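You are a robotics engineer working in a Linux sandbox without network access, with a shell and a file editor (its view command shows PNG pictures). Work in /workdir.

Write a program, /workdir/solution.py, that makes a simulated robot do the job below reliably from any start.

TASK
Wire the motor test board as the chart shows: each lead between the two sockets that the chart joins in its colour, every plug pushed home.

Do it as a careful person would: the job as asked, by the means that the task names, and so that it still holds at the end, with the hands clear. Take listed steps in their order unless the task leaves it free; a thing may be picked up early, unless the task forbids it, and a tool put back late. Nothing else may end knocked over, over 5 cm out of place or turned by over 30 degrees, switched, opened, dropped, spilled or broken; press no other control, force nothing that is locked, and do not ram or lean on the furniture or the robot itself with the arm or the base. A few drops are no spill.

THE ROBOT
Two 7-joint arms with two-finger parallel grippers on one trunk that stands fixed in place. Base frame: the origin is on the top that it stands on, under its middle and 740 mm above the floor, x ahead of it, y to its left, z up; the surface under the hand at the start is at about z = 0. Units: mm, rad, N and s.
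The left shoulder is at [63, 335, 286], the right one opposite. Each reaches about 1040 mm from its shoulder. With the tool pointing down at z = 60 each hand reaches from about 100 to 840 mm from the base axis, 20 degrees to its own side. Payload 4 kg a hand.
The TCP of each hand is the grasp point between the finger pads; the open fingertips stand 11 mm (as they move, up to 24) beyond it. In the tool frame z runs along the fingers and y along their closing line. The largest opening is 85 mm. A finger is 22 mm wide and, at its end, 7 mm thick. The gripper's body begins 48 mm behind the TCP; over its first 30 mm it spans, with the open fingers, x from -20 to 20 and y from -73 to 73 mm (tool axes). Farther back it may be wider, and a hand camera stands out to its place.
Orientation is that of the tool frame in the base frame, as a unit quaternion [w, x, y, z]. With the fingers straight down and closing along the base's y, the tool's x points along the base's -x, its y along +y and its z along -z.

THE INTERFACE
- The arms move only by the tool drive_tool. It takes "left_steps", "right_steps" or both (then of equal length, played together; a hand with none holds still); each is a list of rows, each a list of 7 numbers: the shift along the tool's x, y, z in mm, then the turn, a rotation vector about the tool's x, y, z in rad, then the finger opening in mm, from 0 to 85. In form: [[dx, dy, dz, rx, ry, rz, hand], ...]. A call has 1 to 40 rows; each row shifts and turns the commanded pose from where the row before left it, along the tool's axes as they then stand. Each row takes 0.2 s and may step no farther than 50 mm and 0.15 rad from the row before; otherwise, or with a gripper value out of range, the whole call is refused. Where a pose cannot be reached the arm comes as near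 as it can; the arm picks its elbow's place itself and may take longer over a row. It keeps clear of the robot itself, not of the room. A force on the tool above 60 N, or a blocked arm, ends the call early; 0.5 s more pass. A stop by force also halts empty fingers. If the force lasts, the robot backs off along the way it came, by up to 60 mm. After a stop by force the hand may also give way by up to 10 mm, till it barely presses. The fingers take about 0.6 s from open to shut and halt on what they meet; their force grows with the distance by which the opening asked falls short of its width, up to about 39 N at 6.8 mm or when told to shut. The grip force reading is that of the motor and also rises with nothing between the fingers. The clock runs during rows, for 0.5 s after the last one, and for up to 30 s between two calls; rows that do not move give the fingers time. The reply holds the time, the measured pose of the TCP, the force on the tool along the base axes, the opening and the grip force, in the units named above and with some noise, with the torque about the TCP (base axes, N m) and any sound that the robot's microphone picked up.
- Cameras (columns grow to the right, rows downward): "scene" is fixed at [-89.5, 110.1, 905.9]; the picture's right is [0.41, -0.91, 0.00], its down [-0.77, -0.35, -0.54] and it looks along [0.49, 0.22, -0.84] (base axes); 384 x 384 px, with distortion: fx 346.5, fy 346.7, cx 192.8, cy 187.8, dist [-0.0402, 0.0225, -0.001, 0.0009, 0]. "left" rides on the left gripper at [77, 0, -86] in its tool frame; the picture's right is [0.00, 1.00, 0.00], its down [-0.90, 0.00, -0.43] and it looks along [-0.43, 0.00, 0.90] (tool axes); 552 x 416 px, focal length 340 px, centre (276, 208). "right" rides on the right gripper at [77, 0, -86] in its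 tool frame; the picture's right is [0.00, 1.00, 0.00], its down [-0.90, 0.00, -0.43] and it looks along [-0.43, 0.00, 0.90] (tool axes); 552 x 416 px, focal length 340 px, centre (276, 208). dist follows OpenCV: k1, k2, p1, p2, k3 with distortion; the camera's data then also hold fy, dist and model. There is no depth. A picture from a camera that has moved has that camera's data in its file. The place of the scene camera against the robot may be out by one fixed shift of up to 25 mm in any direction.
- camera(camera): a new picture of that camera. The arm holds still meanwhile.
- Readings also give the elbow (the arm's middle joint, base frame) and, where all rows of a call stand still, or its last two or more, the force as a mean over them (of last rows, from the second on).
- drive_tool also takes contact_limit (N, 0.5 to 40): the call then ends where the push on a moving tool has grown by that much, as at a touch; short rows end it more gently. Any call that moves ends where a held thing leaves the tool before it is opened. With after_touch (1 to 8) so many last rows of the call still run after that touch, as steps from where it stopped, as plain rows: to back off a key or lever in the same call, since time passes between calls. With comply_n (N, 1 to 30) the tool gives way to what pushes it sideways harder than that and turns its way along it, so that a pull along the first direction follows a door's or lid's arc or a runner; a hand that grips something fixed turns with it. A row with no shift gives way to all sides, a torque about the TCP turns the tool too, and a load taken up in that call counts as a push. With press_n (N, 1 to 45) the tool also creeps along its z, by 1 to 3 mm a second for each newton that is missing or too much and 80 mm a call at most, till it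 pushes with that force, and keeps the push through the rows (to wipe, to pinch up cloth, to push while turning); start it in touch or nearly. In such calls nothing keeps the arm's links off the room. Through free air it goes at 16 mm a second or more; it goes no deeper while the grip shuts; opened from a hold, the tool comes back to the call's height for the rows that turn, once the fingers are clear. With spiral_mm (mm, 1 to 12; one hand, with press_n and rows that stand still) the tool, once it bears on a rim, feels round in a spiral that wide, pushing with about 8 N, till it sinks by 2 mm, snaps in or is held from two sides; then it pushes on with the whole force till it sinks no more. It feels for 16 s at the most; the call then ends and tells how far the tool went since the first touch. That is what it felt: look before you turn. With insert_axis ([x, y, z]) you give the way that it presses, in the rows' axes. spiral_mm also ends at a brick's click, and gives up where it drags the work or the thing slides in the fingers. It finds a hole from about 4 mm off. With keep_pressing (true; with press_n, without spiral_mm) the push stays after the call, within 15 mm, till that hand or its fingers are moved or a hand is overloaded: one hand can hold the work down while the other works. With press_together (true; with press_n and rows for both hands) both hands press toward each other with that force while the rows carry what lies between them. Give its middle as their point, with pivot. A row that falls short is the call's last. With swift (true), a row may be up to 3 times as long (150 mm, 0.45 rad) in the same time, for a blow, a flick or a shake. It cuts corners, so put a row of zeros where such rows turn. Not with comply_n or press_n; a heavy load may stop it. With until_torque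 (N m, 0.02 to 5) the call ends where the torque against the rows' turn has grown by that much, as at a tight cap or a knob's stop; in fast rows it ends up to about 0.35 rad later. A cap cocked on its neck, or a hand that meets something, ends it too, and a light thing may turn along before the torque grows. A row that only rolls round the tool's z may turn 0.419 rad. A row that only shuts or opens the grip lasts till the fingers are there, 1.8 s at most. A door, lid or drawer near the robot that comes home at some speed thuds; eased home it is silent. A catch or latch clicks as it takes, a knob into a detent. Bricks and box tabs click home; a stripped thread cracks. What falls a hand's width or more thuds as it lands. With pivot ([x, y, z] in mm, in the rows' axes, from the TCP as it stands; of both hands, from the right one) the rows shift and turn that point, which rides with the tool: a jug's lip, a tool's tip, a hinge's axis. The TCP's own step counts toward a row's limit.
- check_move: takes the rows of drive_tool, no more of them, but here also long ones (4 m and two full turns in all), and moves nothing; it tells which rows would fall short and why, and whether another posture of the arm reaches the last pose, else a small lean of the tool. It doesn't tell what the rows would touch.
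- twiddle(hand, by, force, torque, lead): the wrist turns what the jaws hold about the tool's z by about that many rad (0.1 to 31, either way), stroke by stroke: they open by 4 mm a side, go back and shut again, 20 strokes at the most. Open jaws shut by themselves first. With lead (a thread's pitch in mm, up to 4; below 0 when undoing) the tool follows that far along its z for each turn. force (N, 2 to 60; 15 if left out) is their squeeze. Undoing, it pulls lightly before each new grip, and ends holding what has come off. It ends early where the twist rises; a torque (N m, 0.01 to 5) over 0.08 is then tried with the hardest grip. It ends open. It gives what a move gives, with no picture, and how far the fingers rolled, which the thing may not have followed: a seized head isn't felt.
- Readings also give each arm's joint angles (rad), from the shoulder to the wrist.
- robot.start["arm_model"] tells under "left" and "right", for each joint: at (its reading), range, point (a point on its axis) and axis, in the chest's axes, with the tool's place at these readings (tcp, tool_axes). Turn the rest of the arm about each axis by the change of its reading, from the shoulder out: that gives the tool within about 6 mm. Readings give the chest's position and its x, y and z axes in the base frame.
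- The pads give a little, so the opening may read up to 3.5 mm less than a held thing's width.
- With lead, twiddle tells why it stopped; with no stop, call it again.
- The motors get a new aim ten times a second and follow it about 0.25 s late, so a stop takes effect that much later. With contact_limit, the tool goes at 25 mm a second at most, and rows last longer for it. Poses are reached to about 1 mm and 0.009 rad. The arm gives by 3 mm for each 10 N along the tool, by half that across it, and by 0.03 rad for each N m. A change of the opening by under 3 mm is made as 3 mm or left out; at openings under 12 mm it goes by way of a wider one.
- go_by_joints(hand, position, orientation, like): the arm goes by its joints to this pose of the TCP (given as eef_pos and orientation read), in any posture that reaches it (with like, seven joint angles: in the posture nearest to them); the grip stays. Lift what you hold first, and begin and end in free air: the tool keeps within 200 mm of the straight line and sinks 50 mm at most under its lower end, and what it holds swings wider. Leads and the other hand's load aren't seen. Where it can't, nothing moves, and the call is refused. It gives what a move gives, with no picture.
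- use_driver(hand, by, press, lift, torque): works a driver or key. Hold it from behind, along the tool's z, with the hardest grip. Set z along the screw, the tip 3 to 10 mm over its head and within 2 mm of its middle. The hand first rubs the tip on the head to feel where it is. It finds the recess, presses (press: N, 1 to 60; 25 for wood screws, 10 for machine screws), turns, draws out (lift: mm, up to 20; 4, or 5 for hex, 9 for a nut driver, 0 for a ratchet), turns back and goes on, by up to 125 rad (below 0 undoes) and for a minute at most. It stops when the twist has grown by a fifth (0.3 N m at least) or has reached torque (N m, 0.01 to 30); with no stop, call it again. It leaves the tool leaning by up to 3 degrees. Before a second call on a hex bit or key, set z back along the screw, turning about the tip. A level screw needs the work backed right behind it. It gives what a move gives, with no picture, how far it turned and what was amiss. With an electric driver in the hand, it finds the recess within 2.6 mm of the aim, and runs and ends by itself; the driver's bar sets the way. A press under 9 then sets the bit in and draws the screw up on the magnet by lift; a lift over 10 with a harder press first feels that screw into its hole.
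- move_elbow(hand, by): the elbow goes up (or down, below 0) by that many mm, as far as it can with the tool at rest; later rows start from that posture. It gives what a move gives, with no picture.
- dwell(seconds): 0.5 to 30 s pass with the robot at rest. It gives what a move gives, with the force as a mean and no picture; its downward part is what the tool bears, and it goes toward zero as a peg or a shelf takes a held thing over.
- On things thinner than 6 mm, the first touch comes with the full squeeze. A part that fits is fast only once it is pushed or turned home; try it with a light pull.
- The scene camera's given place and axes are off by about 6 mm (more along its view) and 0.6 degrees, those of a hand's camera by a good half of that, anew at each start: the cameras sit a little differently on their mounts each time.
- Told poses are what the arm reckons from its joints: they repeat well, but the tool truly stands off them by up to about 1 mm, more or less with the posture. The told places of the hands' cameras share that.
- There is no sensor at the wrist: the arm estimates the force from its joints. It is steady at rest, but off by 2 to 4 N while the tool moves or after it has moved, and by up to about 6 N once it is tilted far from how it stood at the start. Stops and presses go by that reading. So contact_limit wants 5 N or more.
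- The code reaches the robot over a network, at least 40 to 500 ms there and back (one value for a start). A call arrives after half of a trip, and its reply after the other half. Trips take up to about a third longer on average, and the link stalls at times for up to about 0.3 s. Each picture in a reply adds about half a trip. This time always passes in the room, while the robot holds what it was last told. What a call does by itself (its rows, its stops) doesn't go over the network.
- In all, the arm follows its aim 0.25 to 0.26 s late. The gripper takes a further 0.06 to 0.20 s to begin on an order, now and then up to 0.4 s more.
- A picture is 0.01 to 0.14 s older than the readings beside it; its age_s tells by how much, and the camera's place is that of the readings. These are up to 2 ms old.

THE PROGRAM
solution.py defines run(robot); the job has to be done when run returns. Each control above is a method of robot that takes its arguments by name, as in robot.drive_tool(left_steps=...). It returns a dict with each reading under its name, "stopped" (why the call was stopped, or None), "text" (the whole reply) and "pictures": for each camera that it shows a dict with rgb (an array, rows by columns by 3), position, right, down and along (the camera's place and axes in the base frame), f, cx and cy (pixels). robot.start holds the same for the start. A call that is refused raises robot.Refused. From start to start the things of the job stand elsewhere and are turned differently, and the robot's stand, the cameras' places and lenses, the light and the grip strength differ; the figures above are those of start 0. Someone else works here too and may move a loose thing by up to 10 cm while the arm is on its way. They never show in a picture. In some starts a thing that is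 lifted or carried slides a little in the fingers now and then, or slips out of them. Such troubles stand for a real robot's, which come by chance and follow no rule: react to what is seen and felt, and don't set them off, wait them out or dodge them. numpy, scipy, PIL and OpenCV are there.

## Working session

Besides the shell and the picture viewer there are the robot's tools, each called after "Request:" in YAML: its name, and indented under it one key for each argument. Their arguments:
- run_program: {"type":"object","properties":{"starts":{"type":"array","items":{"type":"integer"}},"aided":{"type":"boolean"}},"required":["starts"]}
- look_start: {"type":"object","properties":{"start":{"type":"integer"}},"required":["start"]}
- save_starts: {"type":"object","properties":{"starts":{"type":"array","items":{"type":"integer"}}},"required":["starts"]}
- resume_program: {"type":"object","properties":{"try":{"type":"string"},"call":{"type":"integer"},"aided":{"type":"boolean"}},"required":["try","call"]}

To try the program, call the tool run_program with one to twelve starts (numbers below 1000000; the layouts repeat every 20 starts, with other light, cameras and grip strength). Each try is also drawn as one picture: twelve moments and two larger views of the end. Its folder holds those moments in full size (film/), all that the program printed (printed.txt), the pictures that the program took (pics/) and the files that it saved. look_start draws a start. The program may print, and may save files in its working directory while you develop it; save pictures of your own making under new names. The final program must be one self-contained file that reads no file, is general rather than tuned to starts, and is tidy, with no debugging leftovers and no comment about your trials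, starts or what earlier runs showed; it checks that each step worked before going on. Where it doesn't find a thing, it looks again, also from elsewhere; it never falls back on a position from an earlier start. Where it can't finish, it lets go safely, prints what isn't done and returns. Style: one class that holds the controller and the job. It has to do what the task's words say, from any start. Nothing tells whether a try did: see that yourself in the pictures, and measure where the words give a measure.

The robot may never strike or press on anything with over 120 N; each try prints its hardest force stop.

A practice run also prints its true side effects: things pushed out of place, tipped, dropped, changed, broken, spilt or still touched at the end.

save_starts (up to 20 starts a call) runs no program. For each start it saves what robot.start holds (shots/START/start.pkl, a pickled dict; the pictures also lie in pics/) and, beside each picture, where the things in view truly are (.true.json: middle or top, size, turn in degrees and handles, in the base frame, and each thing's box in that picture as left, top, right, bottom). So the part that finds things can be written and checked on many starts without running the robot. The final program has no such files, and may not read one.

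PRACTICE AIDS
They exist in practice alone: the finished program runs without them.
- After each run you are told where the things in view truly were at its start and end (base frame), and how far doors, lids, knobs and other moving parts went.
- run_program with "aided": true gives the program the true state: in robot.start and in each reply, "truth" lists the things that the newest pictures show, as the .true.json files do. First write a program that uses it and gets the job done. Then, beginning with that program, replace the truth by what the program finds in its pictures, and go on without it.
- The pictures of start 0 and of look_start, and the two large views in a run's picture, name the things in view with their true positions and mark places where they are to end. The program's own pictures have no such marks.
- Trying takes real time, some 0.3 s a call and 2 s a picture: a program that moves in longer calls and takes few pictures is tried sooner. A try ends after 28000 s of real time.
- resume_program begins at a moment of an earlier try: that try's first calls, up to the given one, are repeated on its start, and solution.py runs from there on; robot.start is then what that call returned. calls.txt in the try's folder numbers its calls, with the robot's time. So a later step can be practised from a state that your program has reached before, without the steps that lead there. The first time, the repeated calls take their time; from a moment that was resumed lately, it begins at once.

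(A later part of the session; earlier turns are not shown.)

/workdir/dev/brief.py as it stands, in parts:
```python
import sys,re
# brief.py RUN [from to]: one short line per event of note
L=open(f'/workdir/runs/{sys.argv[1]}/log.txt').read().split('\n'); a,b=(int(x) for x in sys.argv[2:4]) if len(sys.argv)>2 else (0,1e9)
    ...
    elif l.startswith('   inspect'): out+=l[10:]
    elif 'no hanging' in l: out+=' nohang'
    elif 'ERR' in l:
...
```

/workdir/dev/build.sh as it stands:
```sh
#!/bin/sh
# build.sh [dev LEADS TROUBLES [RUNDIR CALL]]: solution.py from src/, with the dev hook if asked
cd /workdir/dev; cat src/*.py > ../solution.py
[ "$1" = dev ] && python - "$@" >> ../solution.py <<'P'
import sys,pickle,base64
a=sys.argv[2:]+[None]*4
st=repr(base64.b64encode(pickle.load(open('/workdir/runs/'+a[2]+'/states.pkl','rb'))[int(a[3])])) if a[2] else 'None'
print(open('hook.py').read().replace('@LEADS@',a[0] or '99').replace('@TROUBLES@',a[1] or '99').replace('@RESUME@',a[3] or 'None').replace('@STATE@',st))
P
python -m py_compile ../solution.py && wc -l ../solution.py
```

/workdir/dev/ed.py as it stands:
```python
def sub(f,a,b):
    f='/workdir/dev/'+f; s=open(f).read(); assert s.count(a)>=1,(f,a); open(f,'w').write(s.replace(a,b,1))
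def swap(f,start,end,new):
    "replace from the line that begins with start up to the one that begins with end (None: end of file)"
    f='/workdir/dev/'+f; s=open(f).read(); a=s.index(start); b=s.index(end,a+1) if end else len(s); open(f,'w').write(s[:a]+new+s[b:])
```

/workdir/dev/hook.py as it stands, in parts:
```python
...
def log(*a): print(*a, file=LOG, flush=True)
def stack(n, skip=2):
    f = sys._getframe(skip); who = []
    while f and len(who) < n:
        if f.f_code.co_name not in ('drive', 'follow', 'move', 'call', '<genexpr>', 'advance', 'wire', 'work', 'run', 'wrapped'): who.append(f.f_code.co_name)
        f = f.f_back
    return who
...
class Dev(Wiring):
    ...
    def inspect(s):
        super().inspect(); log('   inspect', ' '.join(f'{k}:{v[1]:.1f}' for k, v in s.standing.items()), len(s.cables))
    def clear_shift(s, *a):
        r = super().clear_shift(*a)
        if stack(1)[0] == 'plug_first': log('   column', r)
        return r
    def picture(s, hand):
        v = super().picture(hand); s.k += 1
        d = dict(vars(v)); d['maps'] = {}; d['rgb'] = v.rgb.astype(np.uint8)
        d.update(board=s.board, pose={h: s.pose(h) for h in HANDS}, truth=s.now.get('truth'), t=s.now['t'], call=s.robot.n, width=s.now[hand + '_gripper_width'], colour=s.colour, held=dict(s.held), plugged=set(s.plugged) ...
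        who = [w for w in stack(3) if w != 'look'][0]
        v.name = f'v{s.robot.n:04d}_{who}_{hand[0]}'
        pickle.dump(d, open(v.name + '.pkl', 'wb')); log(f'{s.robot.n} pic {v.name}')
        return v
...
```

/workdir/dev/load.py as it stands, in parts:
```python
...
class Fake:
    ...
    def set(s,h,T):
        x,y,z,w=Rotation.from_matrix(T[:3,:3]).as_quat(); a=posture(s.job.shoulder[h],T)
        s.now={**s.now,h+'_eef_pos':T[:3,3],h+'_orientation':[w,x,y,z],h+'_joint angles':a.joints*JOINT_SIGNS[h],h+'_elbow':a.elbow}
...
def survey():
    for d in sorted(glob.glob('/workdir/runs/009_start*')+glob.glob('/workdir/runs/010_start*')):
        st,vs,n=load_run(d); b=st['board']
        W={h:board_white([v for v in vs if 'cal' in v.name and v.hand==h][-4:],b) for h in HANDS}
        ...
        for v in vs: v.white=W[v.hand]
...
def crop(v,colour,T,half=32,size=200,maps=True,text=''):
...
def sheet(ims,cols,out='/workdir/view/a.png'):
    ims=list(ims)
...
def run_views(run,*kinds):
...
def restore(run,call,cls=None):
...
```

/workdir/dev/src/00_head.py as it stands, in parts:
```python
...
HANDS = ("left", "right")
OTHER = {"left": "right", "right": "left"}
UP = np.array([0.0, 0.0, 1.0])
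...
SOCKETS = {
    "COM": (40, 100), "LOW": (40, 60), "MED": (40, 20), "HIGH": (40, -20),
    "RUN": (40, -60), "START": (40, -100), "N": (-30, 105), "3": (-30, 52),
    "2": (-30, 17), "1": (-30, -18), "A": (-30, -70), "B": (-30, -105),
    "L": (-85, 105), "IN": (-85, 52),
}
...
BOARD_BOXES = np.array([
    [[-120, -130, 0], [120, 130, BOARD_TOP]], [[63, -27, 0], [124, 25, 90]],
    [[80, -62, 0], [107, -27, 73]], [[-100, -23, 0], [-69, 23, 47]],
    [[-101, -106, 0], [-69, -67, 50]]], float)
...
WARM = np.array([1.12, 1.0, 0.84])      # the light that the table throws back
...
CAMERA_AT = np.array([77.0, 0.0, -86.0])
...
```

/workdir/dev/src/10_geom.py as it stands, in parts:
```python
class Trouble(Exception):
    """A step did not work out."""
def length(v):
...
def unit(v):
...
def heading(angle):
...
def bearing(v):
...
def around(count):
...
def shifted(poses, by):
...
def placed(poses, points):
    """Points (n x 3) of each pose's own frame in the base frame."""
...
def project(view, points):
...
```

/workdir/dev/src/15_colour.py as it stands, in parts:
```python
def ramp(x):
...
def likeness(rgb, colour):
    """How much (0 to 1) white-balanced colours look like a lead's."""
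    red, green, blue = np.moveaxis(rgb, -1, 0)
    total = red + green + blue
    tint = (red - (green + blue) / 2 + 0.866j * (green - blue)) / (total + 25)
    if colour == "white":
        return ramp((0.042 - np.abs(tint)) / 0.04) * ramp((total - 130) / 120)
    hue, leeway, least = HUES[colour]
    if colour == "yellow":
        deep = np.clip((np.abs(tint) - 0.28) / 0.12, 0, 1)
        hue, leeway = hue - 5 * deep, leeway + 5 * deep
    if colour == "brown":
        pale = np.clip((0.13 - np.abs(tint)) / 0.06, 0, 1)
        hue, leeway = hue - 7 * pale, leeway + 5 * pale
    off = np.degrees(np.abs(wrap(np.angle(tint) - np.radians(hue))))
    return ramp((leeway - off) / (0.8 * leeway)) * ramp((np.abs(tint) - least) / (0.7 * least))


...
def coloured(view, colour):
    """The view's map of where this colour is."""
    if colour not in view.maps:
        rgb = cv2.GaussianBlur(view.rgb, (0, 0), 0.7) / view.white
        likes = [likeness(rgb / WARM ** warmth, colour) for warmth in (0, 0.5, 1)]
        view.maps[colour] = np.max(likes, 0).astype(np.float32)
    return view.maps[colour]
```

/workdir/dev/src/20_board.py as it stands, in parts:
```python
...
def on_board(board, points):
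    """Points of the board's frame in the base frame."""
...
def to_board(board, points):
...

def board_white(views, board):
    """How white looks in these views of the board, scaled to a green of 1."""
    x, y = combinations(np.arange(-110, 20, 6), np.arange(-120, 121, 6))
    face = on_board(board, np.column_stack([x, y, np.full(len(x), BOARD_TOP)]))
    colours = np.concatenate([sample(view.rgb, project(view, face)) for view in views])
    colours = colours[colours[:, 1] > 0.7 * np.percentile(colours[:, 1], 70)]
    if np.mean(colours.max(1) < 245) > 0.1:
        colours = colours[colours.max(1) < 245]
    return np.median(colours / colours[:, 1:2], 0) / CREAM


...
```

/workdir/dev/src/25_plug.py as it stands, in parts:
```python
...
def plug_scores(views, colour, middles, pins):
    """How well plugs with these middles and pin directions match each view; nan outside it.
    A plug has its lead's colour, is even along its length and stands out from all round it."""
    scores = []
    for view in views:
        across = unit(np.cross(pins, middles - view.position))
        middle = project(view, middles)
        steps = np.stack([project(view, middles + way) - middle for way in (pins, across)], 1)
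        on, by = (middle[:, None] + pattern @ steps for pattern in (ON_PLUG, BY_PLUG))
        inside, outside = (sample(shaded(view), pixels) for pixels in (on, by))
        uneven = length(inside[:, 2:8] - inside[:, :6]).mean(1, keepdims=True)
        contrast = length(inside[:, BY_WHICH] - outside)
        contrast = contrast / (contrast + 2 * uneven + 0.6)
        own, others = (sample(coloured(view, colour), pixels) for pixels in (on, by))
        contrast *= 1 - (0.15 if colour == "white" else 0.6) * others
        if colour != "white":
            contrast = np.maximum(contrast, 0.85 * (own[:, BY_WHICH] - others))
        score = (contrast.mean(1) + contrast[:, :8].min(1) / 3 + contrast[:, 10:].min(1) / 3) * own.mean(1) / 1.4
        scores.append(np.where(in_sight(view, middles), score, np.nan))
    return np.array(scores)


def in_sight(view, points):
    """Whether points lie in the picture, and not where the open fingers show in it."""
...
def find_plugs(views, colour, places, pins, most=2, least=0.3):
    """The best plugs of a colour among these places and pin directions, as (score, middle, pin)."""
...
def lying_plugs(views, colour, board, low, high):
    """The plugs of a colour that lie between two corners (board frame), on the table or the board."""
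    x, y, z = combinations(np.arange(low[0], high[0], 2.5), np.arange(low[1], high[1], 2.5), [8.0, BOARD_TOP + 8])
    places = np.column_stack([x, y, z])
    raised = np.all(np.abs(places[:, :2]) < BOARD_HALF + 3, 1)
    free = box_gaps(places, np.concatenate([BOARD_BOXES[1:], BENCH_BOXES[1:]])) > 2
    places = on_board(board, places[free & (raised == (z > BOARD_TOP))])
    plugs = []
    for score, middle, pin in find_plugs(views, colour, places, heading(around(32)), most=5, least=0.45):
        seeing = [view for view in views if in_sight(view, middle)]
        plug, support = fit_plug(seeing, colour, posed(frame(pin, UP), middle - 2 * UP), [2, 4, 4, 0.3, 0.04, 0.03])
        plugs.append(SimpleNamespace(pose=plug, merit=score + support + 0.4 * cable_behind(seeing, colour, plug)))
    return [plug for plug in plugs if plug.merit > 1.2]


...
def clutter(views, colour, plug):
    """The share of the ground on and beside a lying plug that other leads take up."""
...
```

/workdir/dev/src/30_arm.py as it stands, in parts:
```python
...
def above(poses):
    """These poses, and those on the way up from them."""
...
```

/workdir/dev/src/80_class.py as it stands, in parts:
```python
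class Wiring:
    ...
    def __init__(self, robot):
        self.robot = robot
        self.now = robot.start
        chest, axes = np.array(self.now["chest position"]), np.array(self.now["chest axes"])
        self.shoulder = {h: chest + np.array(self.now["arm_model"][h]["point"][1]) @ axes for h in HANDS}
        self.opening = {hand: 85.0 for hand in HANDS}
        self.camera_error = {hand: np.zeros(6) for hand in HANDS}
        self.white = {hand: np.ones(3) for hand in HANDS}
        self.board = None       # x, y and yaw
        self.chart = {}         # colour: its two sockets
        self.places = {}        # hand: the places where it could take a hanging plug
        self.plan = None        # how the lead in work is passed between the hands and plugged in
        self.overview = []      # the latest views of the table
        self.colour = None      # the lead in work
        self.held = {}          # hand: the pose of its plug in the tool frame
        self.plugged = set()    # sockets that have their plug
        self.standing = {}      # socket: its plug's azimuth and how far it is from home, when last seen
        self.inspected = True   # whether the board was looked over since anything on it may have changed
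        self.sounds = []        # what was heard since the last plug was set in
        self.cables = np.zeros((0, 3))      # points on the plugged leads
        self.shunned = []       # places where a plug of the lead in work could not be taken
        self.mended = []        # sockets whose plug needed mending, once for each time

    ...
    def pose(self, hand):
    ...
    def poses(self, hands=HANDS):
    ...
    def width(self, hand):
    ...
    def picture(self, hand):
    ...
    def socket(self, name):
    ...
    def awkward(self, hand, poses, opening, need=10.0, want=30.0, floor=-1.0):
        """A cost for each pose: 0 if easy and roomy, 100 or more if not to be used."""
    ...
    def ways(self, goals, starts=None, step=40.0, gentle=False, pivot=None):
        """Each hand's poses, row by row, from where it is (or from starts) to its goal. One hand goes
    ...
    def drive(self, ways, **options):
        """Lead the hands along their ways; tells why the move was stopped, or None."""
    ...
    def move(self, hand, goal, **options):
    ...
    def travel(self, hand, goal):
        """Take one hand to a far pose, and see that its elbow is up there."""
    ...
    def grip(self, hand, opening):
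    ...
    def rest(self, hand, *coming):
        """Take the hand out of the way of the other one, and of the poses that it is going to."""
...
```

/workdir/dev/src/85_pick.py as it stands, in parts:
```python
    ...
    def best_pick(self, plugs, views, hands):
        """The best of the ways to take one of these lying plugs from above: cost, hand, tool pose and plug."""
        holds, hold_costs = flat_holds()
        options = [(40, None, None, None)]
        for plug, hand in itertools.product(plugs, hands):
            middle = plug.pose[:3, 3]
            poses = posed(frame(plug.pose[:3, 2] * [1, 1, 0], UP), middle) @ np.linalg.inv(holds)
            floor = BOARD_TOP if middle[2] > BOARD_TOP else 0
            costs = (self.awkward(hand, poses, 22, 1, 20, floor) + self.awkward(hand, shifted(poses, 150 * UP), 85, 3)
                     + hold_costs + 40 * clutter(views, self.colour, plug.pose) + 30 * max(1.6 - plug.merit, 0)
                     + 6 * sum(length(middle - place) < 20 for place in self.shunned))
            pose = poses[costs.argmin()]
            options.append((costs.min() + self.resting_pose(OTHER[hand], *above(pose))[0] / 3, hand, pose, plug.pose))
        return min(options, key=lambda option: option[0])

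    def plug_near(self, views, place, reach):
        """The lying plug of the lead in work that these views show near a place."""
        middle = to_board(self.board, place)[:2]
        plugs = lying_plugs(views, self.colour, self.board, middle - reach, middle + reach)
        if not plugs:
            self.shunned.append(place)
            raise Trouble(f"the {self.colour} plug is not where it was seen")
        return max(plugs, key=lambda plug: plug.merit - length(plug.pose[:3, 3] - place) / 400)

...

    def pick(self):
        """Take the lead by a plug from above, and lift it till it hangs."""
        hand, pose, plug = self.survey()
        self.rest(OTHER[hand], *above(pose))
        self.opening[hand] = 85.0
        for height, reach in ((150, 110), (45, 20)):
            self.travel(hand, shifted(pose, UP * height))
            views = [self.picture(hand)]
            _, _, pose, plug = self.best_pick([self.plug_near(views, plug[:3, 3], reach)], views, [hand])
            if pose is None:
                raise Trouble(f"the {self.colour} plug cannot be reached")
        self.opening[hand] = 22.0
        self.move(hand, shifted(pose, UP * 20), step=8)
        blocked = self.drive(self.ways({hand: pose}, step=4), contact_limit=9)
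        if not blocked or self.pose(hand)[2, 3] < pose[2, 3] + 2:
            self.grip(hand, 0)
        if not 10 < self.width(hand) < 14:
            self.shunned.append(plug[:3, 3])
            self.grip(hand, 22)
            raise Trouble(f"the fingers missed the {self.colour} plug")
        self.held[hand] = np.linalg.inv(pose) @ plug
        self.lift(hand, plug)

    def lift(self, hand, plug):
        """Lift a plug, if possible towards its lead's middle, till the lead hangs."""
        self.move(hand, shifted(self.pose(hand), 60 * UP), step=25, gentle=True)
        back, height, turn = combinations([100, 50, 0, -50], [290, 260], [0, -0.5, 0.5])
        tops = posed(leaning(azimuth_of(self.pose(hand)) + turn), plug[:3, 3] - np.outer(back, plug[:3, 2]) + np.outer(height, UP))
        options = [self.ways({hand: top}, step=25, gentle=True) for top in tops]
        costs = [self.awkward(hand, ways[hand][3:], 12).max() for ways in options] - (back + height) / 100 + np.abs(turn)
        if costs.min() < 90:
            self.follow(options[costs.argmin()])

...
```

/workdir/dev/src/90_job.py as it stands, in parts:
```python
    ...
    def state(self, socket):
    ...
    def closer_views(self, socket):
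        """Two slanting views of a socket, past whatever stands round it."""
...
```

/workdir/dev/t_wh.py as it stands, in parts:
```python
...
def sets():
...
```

View /workdir/view/a.png

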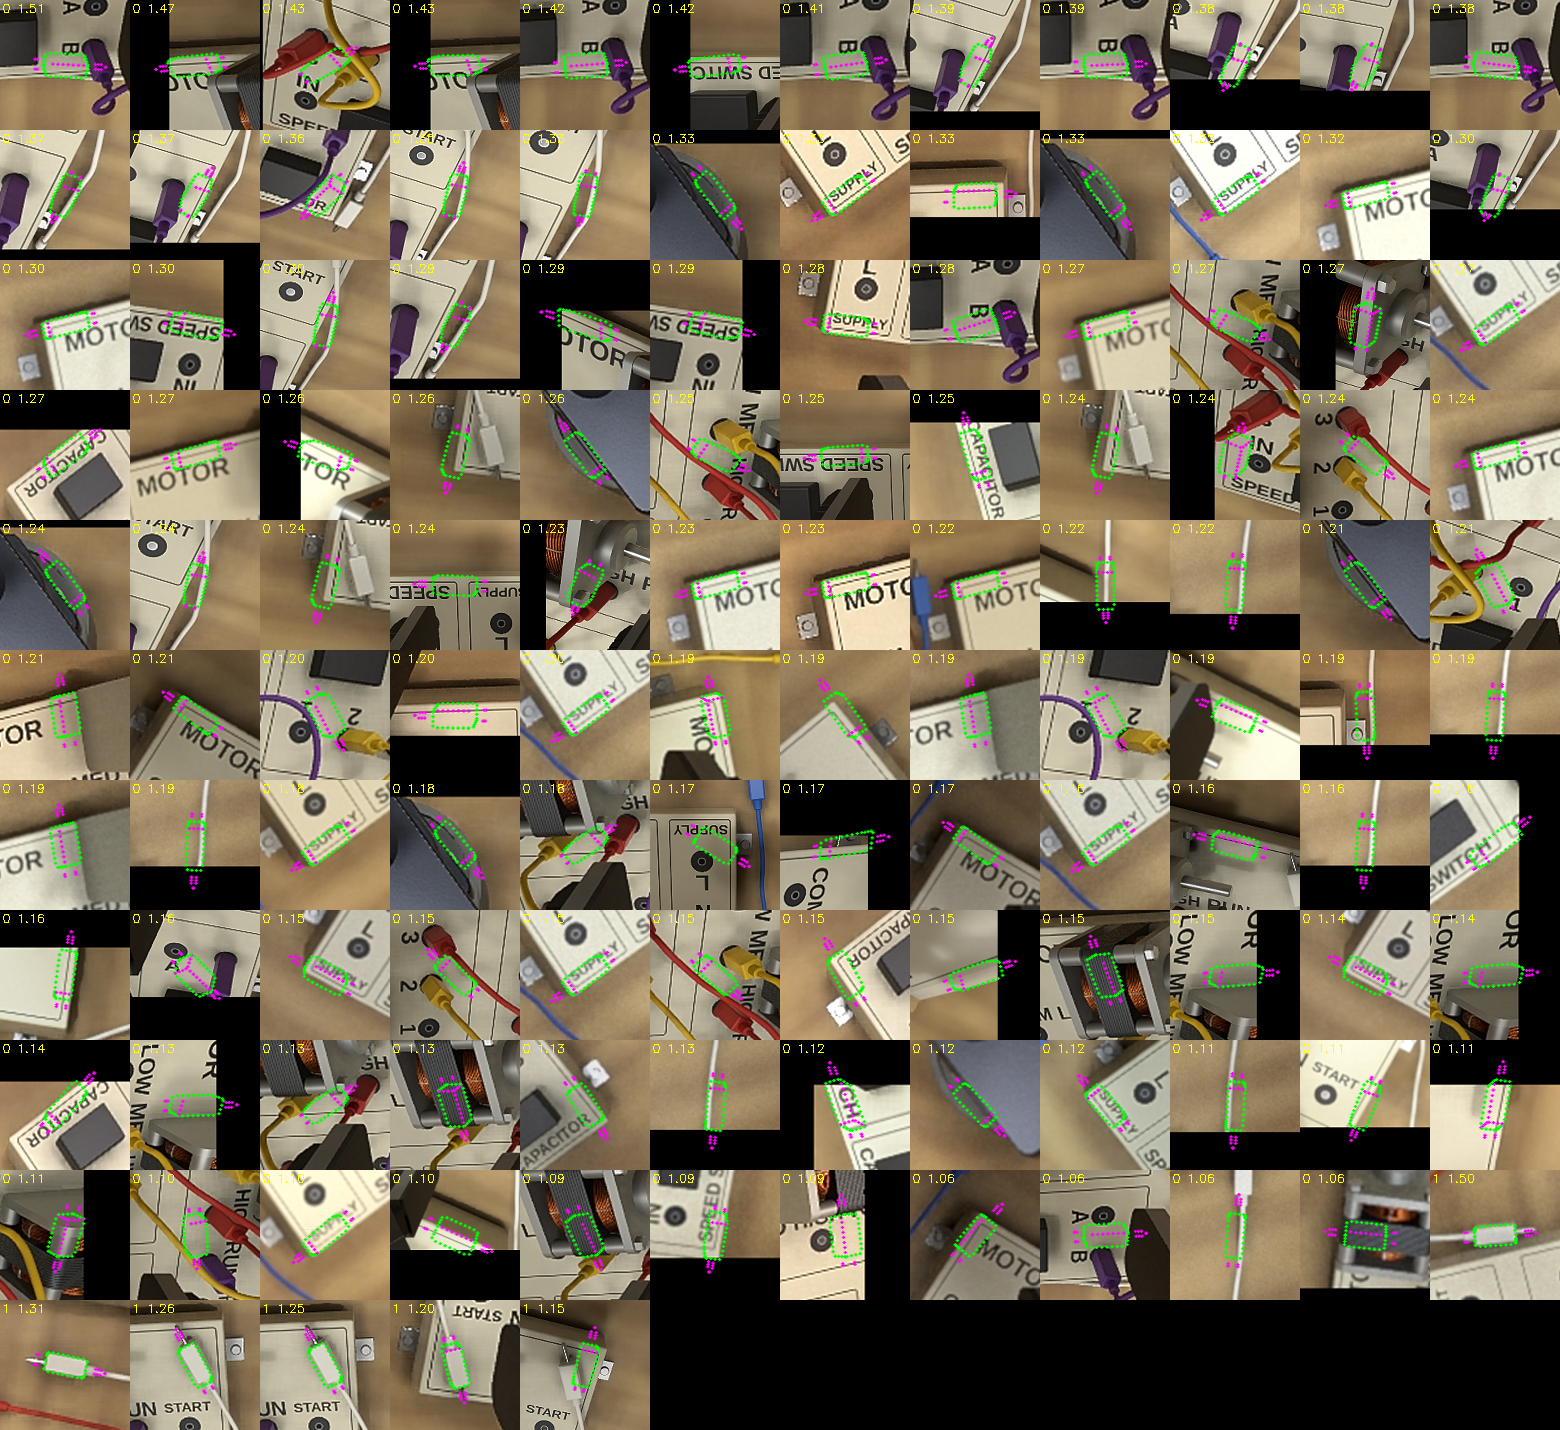

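```bash
cd /workdir/dev; export OMP_NUM_THREADS=1; python - <<'E'
from ed import *
sub('src/15_colour.py','''    if colour == "white":
        return''','''    if colour == "pure white":
        return ramp((0.016 - np.abs(tint)) / 0.014) * ramp((total - 330) / 150)
    if colour == "white":
        return''')
sub('src/15_colour.py','''        rgb = cv2.GaussianBlur(view.rgb, (0, 0), 0.7) / view.white
        likes = [likeness(rgb / WARM ** warmth, colour) for warmth in (0, 0.5, 1)]
''','''        blur, warmths = (1.0, [0]) if colour == "pure white" else (0.7, [0, 0.5, 1])
        rgb = cv2.GaussianBlur(view.rgb, (0, 0), blur) / view.white
        likes = [likeness(rgb / WARM ** warmth, colour) for warmth in warmths]
''')
E
cat > t_wh2.py <<'E'
from t_wh import *
ims=[]; seen=set()
for name,b,views,T in sets():
    ps=lying_plugs(views,'pure white',b,(-380,-520),(330,520))
    o=[]
    for p in ps:
        e=min([length(t-p.pose[:3,3]-3*p.pose[:3,2]) for t in T],default=99)
        o.append(f'{p.merit:.1f}'+(f'e{e:.0f}' if e<15 else 'F')+('^' if p.pose[2,3]>20 else ''))
        if e>3 or p.pose[2,3]>20: ims.append(crop([v for v in views if in_sight(v,p.pose[:3,3])][0],'pure white',p.pose,half=45,size=120,text=f'{e:.0f} {p.merit:.2f}'))
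    print(name,*o,end=' | ')
sheet(ims,12)
E
time python t_wh2.py
```

```text
s4 | s0 1.2e3 | s12 1.6e2 1.7e2 | s15 1.7e2 1.5e2^ | s16 1.5e2 1.7e1 | s19 1.6e1 1.3e7 | s2 1.7e1 1.8e2 | s25 1.7e3 1.8e2 | s33 1.5e2 1.2F^ 1.4e4 | s7 1.5e1 1.4e2 | 4_start1:26 1.7e1 1.5e2 | 4_start1:352 | 4_start1:363 | 4_start3:27 1.3e1 1.2e1 | 5_start15:28 1.8e2 1.6e2^ | 5_start15:308 1.6e2^ 1.8e2 | 5_start15:322 1.7e1 1.6e1^ | 5_start7:29 1.5e1 1.4e2 | 5_start7:267 1.5e1 1.4e2 | 5_start7:277 1.5e1 1.5e2 | 5_start3:28 | 5_start16:29 1.5e1 1.7e1 | 5_start15:p318 | 5_start15:p320 | 5_start15:p332 | 5_start15:p346 1.8e1 1.9e2^ | 5_start15:p348 1.5e5^ | 5_start15:p365 | 5_start15:p378 1.8e1 1.4e3^ | 5_start15:p380 1.7e4^ | 5_start15:p393 1.8e1 1.5e3^ | 5_start15:p395 1.7e4^ | 5_start7:p265 2.0e1 | 5_start7:p275 2.1e1 | 5_start7:p285 2.0e1 | 5_start7:p295 2.1e1 | 5_start7:p305 2.0e1 | 5_start7:p315 2.0e1 | 5_start3:p288 2.0e1 | 5_start3:p290 1.9e2 | 5_start16:p302 2.1e0 | 5_start16:p304 | 
real	0m29.054s
user	0m25.274s
sys	0m2.670s
```

View /workdir/view/a.png

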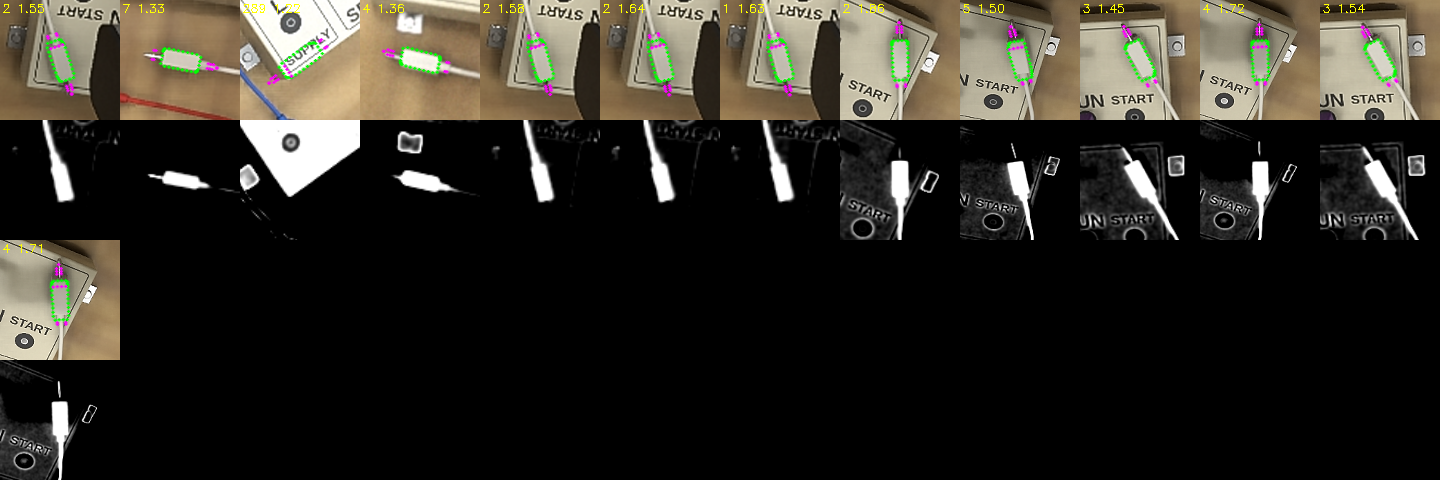

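```bash
cd /workdir/dev; export OMP_NUM_THREADS=1; python - <<'E'
from ed import *
sub('src/25_plug.py','''    plugs = []
    for score, middle, pin in find_plugs(views, colour, places, heading(around(32))''','''    if colour == "white":
        colour = "lying white"
        for view in views:
            view.maps[colour] = np.where(board_mask(view, board), coloured(view, "pure white"), coloured(view, "white"))
    plugs = []
    for score, middle, pin in find_plugs(views, colour, places, heading(around(32))''')
sub('src/20_board.py','def board_white','''def board_mask(view, board):
    """The pixels that show the board, against whose cream only a plug's pure white top stands out."""
    corners = on_board(board, list(itertools.product(*BOARD_BOXES[0].T)))
    outline = cv2.convexHull(np.clip(project(view, corners), -9999, 9999).astype(np.int32))
    return cv2.dilate(cv2.fillConvexPoly(np.zeros(view.rgb.shape[:2], np.uint8), outline, 1), np.ones((5, 5))) > 0


def board_white''')
swap('src/85_pick.py','            costs = (self.awkward(hand, poses, 22, 1, 20, floor)','            pose = poses[costs.argmin()]','''            costs = (self.awkward(hand, poses, 22, 1, 20, floor) + self.awkward(hand, shifted(poses, 45 * UP), 30, 3, 10)
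                     + self.awkward(hand, shifted(poses, 150 * UP), 85, 3) + hold_costs
                     + 40 * clutter(views, self.colour, plug.pose) + 30 * max(1.6 - plug.merit, 0)
                     + 3 * sum(np.sum(length(poses[:, :3, 3] - place) < [[4], [30]], 0) for place in self.shunned))
''')
sub('src/85_pick.py','''            self.shunned.append(place)
''','')
swap('src/85_pick.py','    def pick(self)','    def lift(self','''    def pick(self):
        """Take the lead by a plug from above, and lift it till it hangs."""
        hand, pose, plug = self.survey()
        try:
            plug = self.pinch(hand, pose, plug)
        except Trouble:
            self.shunned.append(pose[:3, 3])
            raise
        self.lift(hand, plug)

    def pinch(self, hand, pose, plug):
        """Come down on a lying plug, looking again on the way, and grip it; gives its pose."""
        self.rest(OTHER[hand], *above(pose))
        for height, opening, reach in ((150, 85.0, 110), (45, 30.0, 20)):
            self.opening[hand] = opening
            self.travel(hand, shifted(pose, UP * height))
            views = [self.picture(hand)]
            _, _, pose, plug = self.best_pick([self.plug_near(views, plug[:3, 3], reach)], views, [hand])
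            if pose is None:
                raise Trouble(f"the {self.colour} plug cannot be reached")
        self.opening[hand] = 22.0
        self.move(hand, shifted(pose, UP * 20), step=8)
        blocked = self.drive(self.ways({hand: pose}, step=4), contact_limit=9)
        if not blocked or self.pose(hand)[2, 3] < pose[2, 3] + 2:
            self.grip(hand, 0)
        if not 10 < self.width(hand) < 14:
            self.grip(hand, 22)
            raise Trouble(f"the fingers missed the {self.colour} plug")
        self.held[hand] = np.linalg.inv(pose) @ plug
        return plug

''')
sub('src/80_class.py','# places where a plug of the lead in work could not be taken','# places from which the hand could not take a plug of the lead in work')
sub('hook.py',"""' '.join(f'{k}:{v[1]:.1f}' for k, v in s.standing.items())""","""' '.join(f'{k}:{v[1]:.1f}' for k, v in s.standing.items() if k in s.plugged)""")
sub('hook.py',"""    def clear_shift(s""","""    def closer_views(s, socket):
        log('   closer', socket, s.state(socket), s.standing.get(socket)); return super().closer_views(socket)
    def clear_shift(s""")
sub('hook.py',"if w != 'look'][0]","if w not in ('look', 'see_plug')][0]")
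sub('hook.py',"who = [w for w in stack(3)","who = [w for w in stack(4)")
sub('brief.py',"    elif 'no hanging' in l","    elif l.startswith('   closer'): out+=' ~closer'+l.split()[1]+l.split()[2]\n    elif 'no hanging' in l")
E
sed -i "s/'pure white'/'white'/; s/,'pure white',p.pose/,'lying white',p.pose/" t_wh2.py; python t_wh2.py; python - <<'E'
import sys; sys.argv=['']
from load import *
for run,call in (('015_start15',305),('015_start7',263)):
    j=restore(run,call); j.overview=[v for v in run_views(run,'survey') if v.call>call][:4]
    ps=lying_plugs(j.overview,'white',j.board,(-380,-520),(330,520))
    for p in ps: print(run,to_board(j.board,p.pose[:3,3]),p.merit,[j.best_pick([p],j.overview,[h])[0] for h in HANDS])
E
```

```text
s4 1.6e2 1.3e8 1.3F | s0 1.8e2 1.6e2 | s12 1.6e2 1.4e2 | s15 1.5e2^ 1.4e2 | s16 1.7e2 1.5e1 | s19 1.8e1 1.3e2 | s2 1.4e1 1.4e2 | s25 1.6e2 1.4e3 | s33 1.5e2 | s7 1.7e2 1.5e1 | 4_start1:26 1.7e1 1.5e1 | 4_start1:352 | 4_start1:363 | 4_start3:27 1.4e5 1.7e1 | 5_start15:28 1.6e2^ 1.5e2 | 5_start15:308 1.6e2^ 1.4e2 | 5_start15:322 1.6e1^ 1.4e1 | 5_start7:29 1.8e1 1.6e1 | 5_start7:267 1.8e1 1.5e1 | 5_start7:277 1.8e1 1.5e1 | 5_start3:28 1.6e2 1.4e6 | 5_start16:29 1.7e1 1.6e1 | 5_start15:p318 | 5_start15:p320 | 5_start15:p332 | 5_start15:p346 1.9e2^ 1.5e1 | 5_start15:p348 1.5e5^ 1.2F | 5_start15:p365 | 5_start15:p378 1.4e3^ 1.5e2 1.3F | 5_start15:p380 1.7e4^ | 5_start15:p393 1.5e3^ 1.5e2 | 5_start15:p395 1.7e4^ | 5_start7:p265 1.8e1 | 5_start7:p275 1.8e1 | 5_start7:p285 1.8e1 | 5_start7:p295 1.8e1 | 5_start7:p305 1.8e1 | 5_start7:p315 1.8e1 | 5_start3:p288 1.6e1 | 5_start3:p290 1.8e1 | 5_start16:p302 1.8e0 | 5_start16:p304 1.9e1 | 015_start15 [  93.31 -109.25   34.62] 1.6361585504418752 [np.float64(1.7954561157223563), np.float64(0.8649846251921054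)]
015_start15 [-128.57 -140.93    5.42] 1.4325450190250266 [40, 40]
015_start7 [ 236.13 -209.77    5.53] 1.7590381233885966 [np.float64(3.00370685987022), np.float64(4.936508618308103)]
015_start7 [  15.97 -138.05    6.53] 1.5371433389868143 [40, 40]
```

```bash
cd /workdir/dev; export OMP_NUM_THREADS=1; python - <<'E'
from ed import *
sub('src/25_plug.py','(0.15 if colour == "white" else 0.6)','(0.15 if "white" in colour else 0.6)')
E
python t_wh2.py; ./build.sh dev 99 8
```

```text
s4 1.8e2 1.7e3 | s0 1.8e2 1.7e2 | s12 1.8e2 1.7e2 | s15 1.5e2^ 1.7e2 1.3F 1.2F | s16 1.8e1 1.7e1 1.2F 1.2F | s19 1.9e1 1.3e7 1.2F^ | s2 1.7e1 1.7e2 1.3F | s25 1.8e2 1.7e3 1.3F | s33 1.7e2 1.7e4 1.3F^ | s7 1.8e2 1.7e1 | 4_start1:26 1.9e1 1.8e1 1.3F | 4_start1:352 1.3F | 4_start1:363 | 4_start3:27 1.7e1 1.8e1 | 5_start15:28 1.6e2^ 1.7e2 | 5_start15:308 1.6e2^ 1.7e2 1.2F 1.3F | 5_start15:322 1.6e1^ 1.7e1 1.3F 1.2F | 5_start7:29 1.8e1 1.8e1 | 5_start7:267 1.9e1 1.7e1 | 5_start7:277 1.9e1 1.8e1 | 5_start3:28 1.7e1 1.7e1 1.2F^ | 5_start16:29 1.8e1 1.7e1 | 5_start15:p318 1.2F | 5_start15:p320 | 5_start15:p332 1.3F | 5_start15:p346 1.8e1 1.9e2^ 1.4F 1.3F | 5_start15:p348 1.6e1^ 1.3F 1.2F 1.2F | 5_start15:p365 1.3F 1.3F | 5_start15:p378 1.8e2 1.5e3^ 1.3F 1.3F | 5_start15:p380 1.7e4^ 1.3F 1.3F 1.3F^ | 5_start15:p393 1.8e2 1.6e3^ | 5_start15:p395 1.7e4^ 1.4F 1.4F 1.3F^ | 5_start7:p265 2.0e1 1.2F | 5_start7:p275 2.0e1 1.2F | 5_start7:p285 2.0e1 | 5_start7:p295 2.1e1 | 5_start7:p305 2.0e1 1.2F | 5_start7:p315 2.0e1 | 5_start3:p288 1.9e1 | 5_start3:p290 1.9e1 1.2F | 5_start16:p302 2.1e0 | 5_start16:p304 1.9e1 | 1946 ../solution.py
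```

```bash
cd /workdir/dev; export OMP_NUM_THREADS=1; cat > t_cl.py <<'E'
from load import *
run=sys.argv[1]; call=int(sys.argv[2]); j=restore(run,call); vs=run_views(run,'inspect'); j.inspected=True
j.picture=lambda hand: (print(' ',hand,'sight',(lambda s:(np.degrees(np.arccos(s[2])).round(),np.degrees(bearing(s)-j.board[2]).round()))(unit(placed(j.pose(hand),CAMERA_AT[None])[0]-P)),'z',j.pose(hand)[2,3].round(),end=''),vs[-1])[1]
for s in SOCKETS:
    P=j.socket(s); t0=time.time(); print(s,end=''); j.closer_views(s); print(f' {time.time()-t0:.1f}s')
E
python t_cl.py 015_start3 603 2>&1 | sed 's/np.float64//g'
```

```text
COM  right sight ((38.0), (135.0)) z 191.0  right sight ((38.0), (-135.0)) z 194.0 4.2s
LOW  right sight ((38.0), (135.0)) z 191.0  right sight ((36.0), (145.0)) z 196.0 3.0s
MED  right sight ((34.0), (53.0)) z 191.0  left sight ((38.0), (-135.0)) z 189.0 5.1s
HIGH  left sight ((38.0), (154.0)) z 194.0  left sight ((38.0), (-135.0)) z 189.0 2.9s
RUN  left sight ((30.0), (149.0)) z 201.0  left sight ((38.0), (-135.0)) z 194.0 2.7s
START  left sight ((38.0), (135.0)) z 195.0  left sight ((38.0), (-135.0)) z 194.0 2.7s
N  left sight ((52.0), (89.0)) z 127.0  left sight ((40.0), (-98.0)) z 192.0 6.2s
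3  left sight ((38.0), (135.0)) z 195.0  left sight ((38.0), (-116.0)) z 185.0 3.0s
2  left sight ((38.0), (135.0)) z 195.0  left sight ((38.0), (-116.0)) z 192.0 3.1s
1  left sight ((38.0), (135.0)) z 195.0  left sight ((38.0), (-116.0)) z 192.0 2.9s
A  left sight ((38.0), (135.0)) z 195.0  left sight ((29.0), (-122.0)) z 201.0 3.0s
B  right sight ((41.0), (117.0)) z 183.0  right sight ((40.0), (-98.0)) z 164.0 5.8s
L  left sight ((60.0), (79.0)) z 126.0  left sight ((44.0), (-82.0)) z 186.0 4.1s
IN  left sight ((34.0), (53.0)) z 199.0  left sight ((44.0), (-82.0)) z 186.0 3.0s
```

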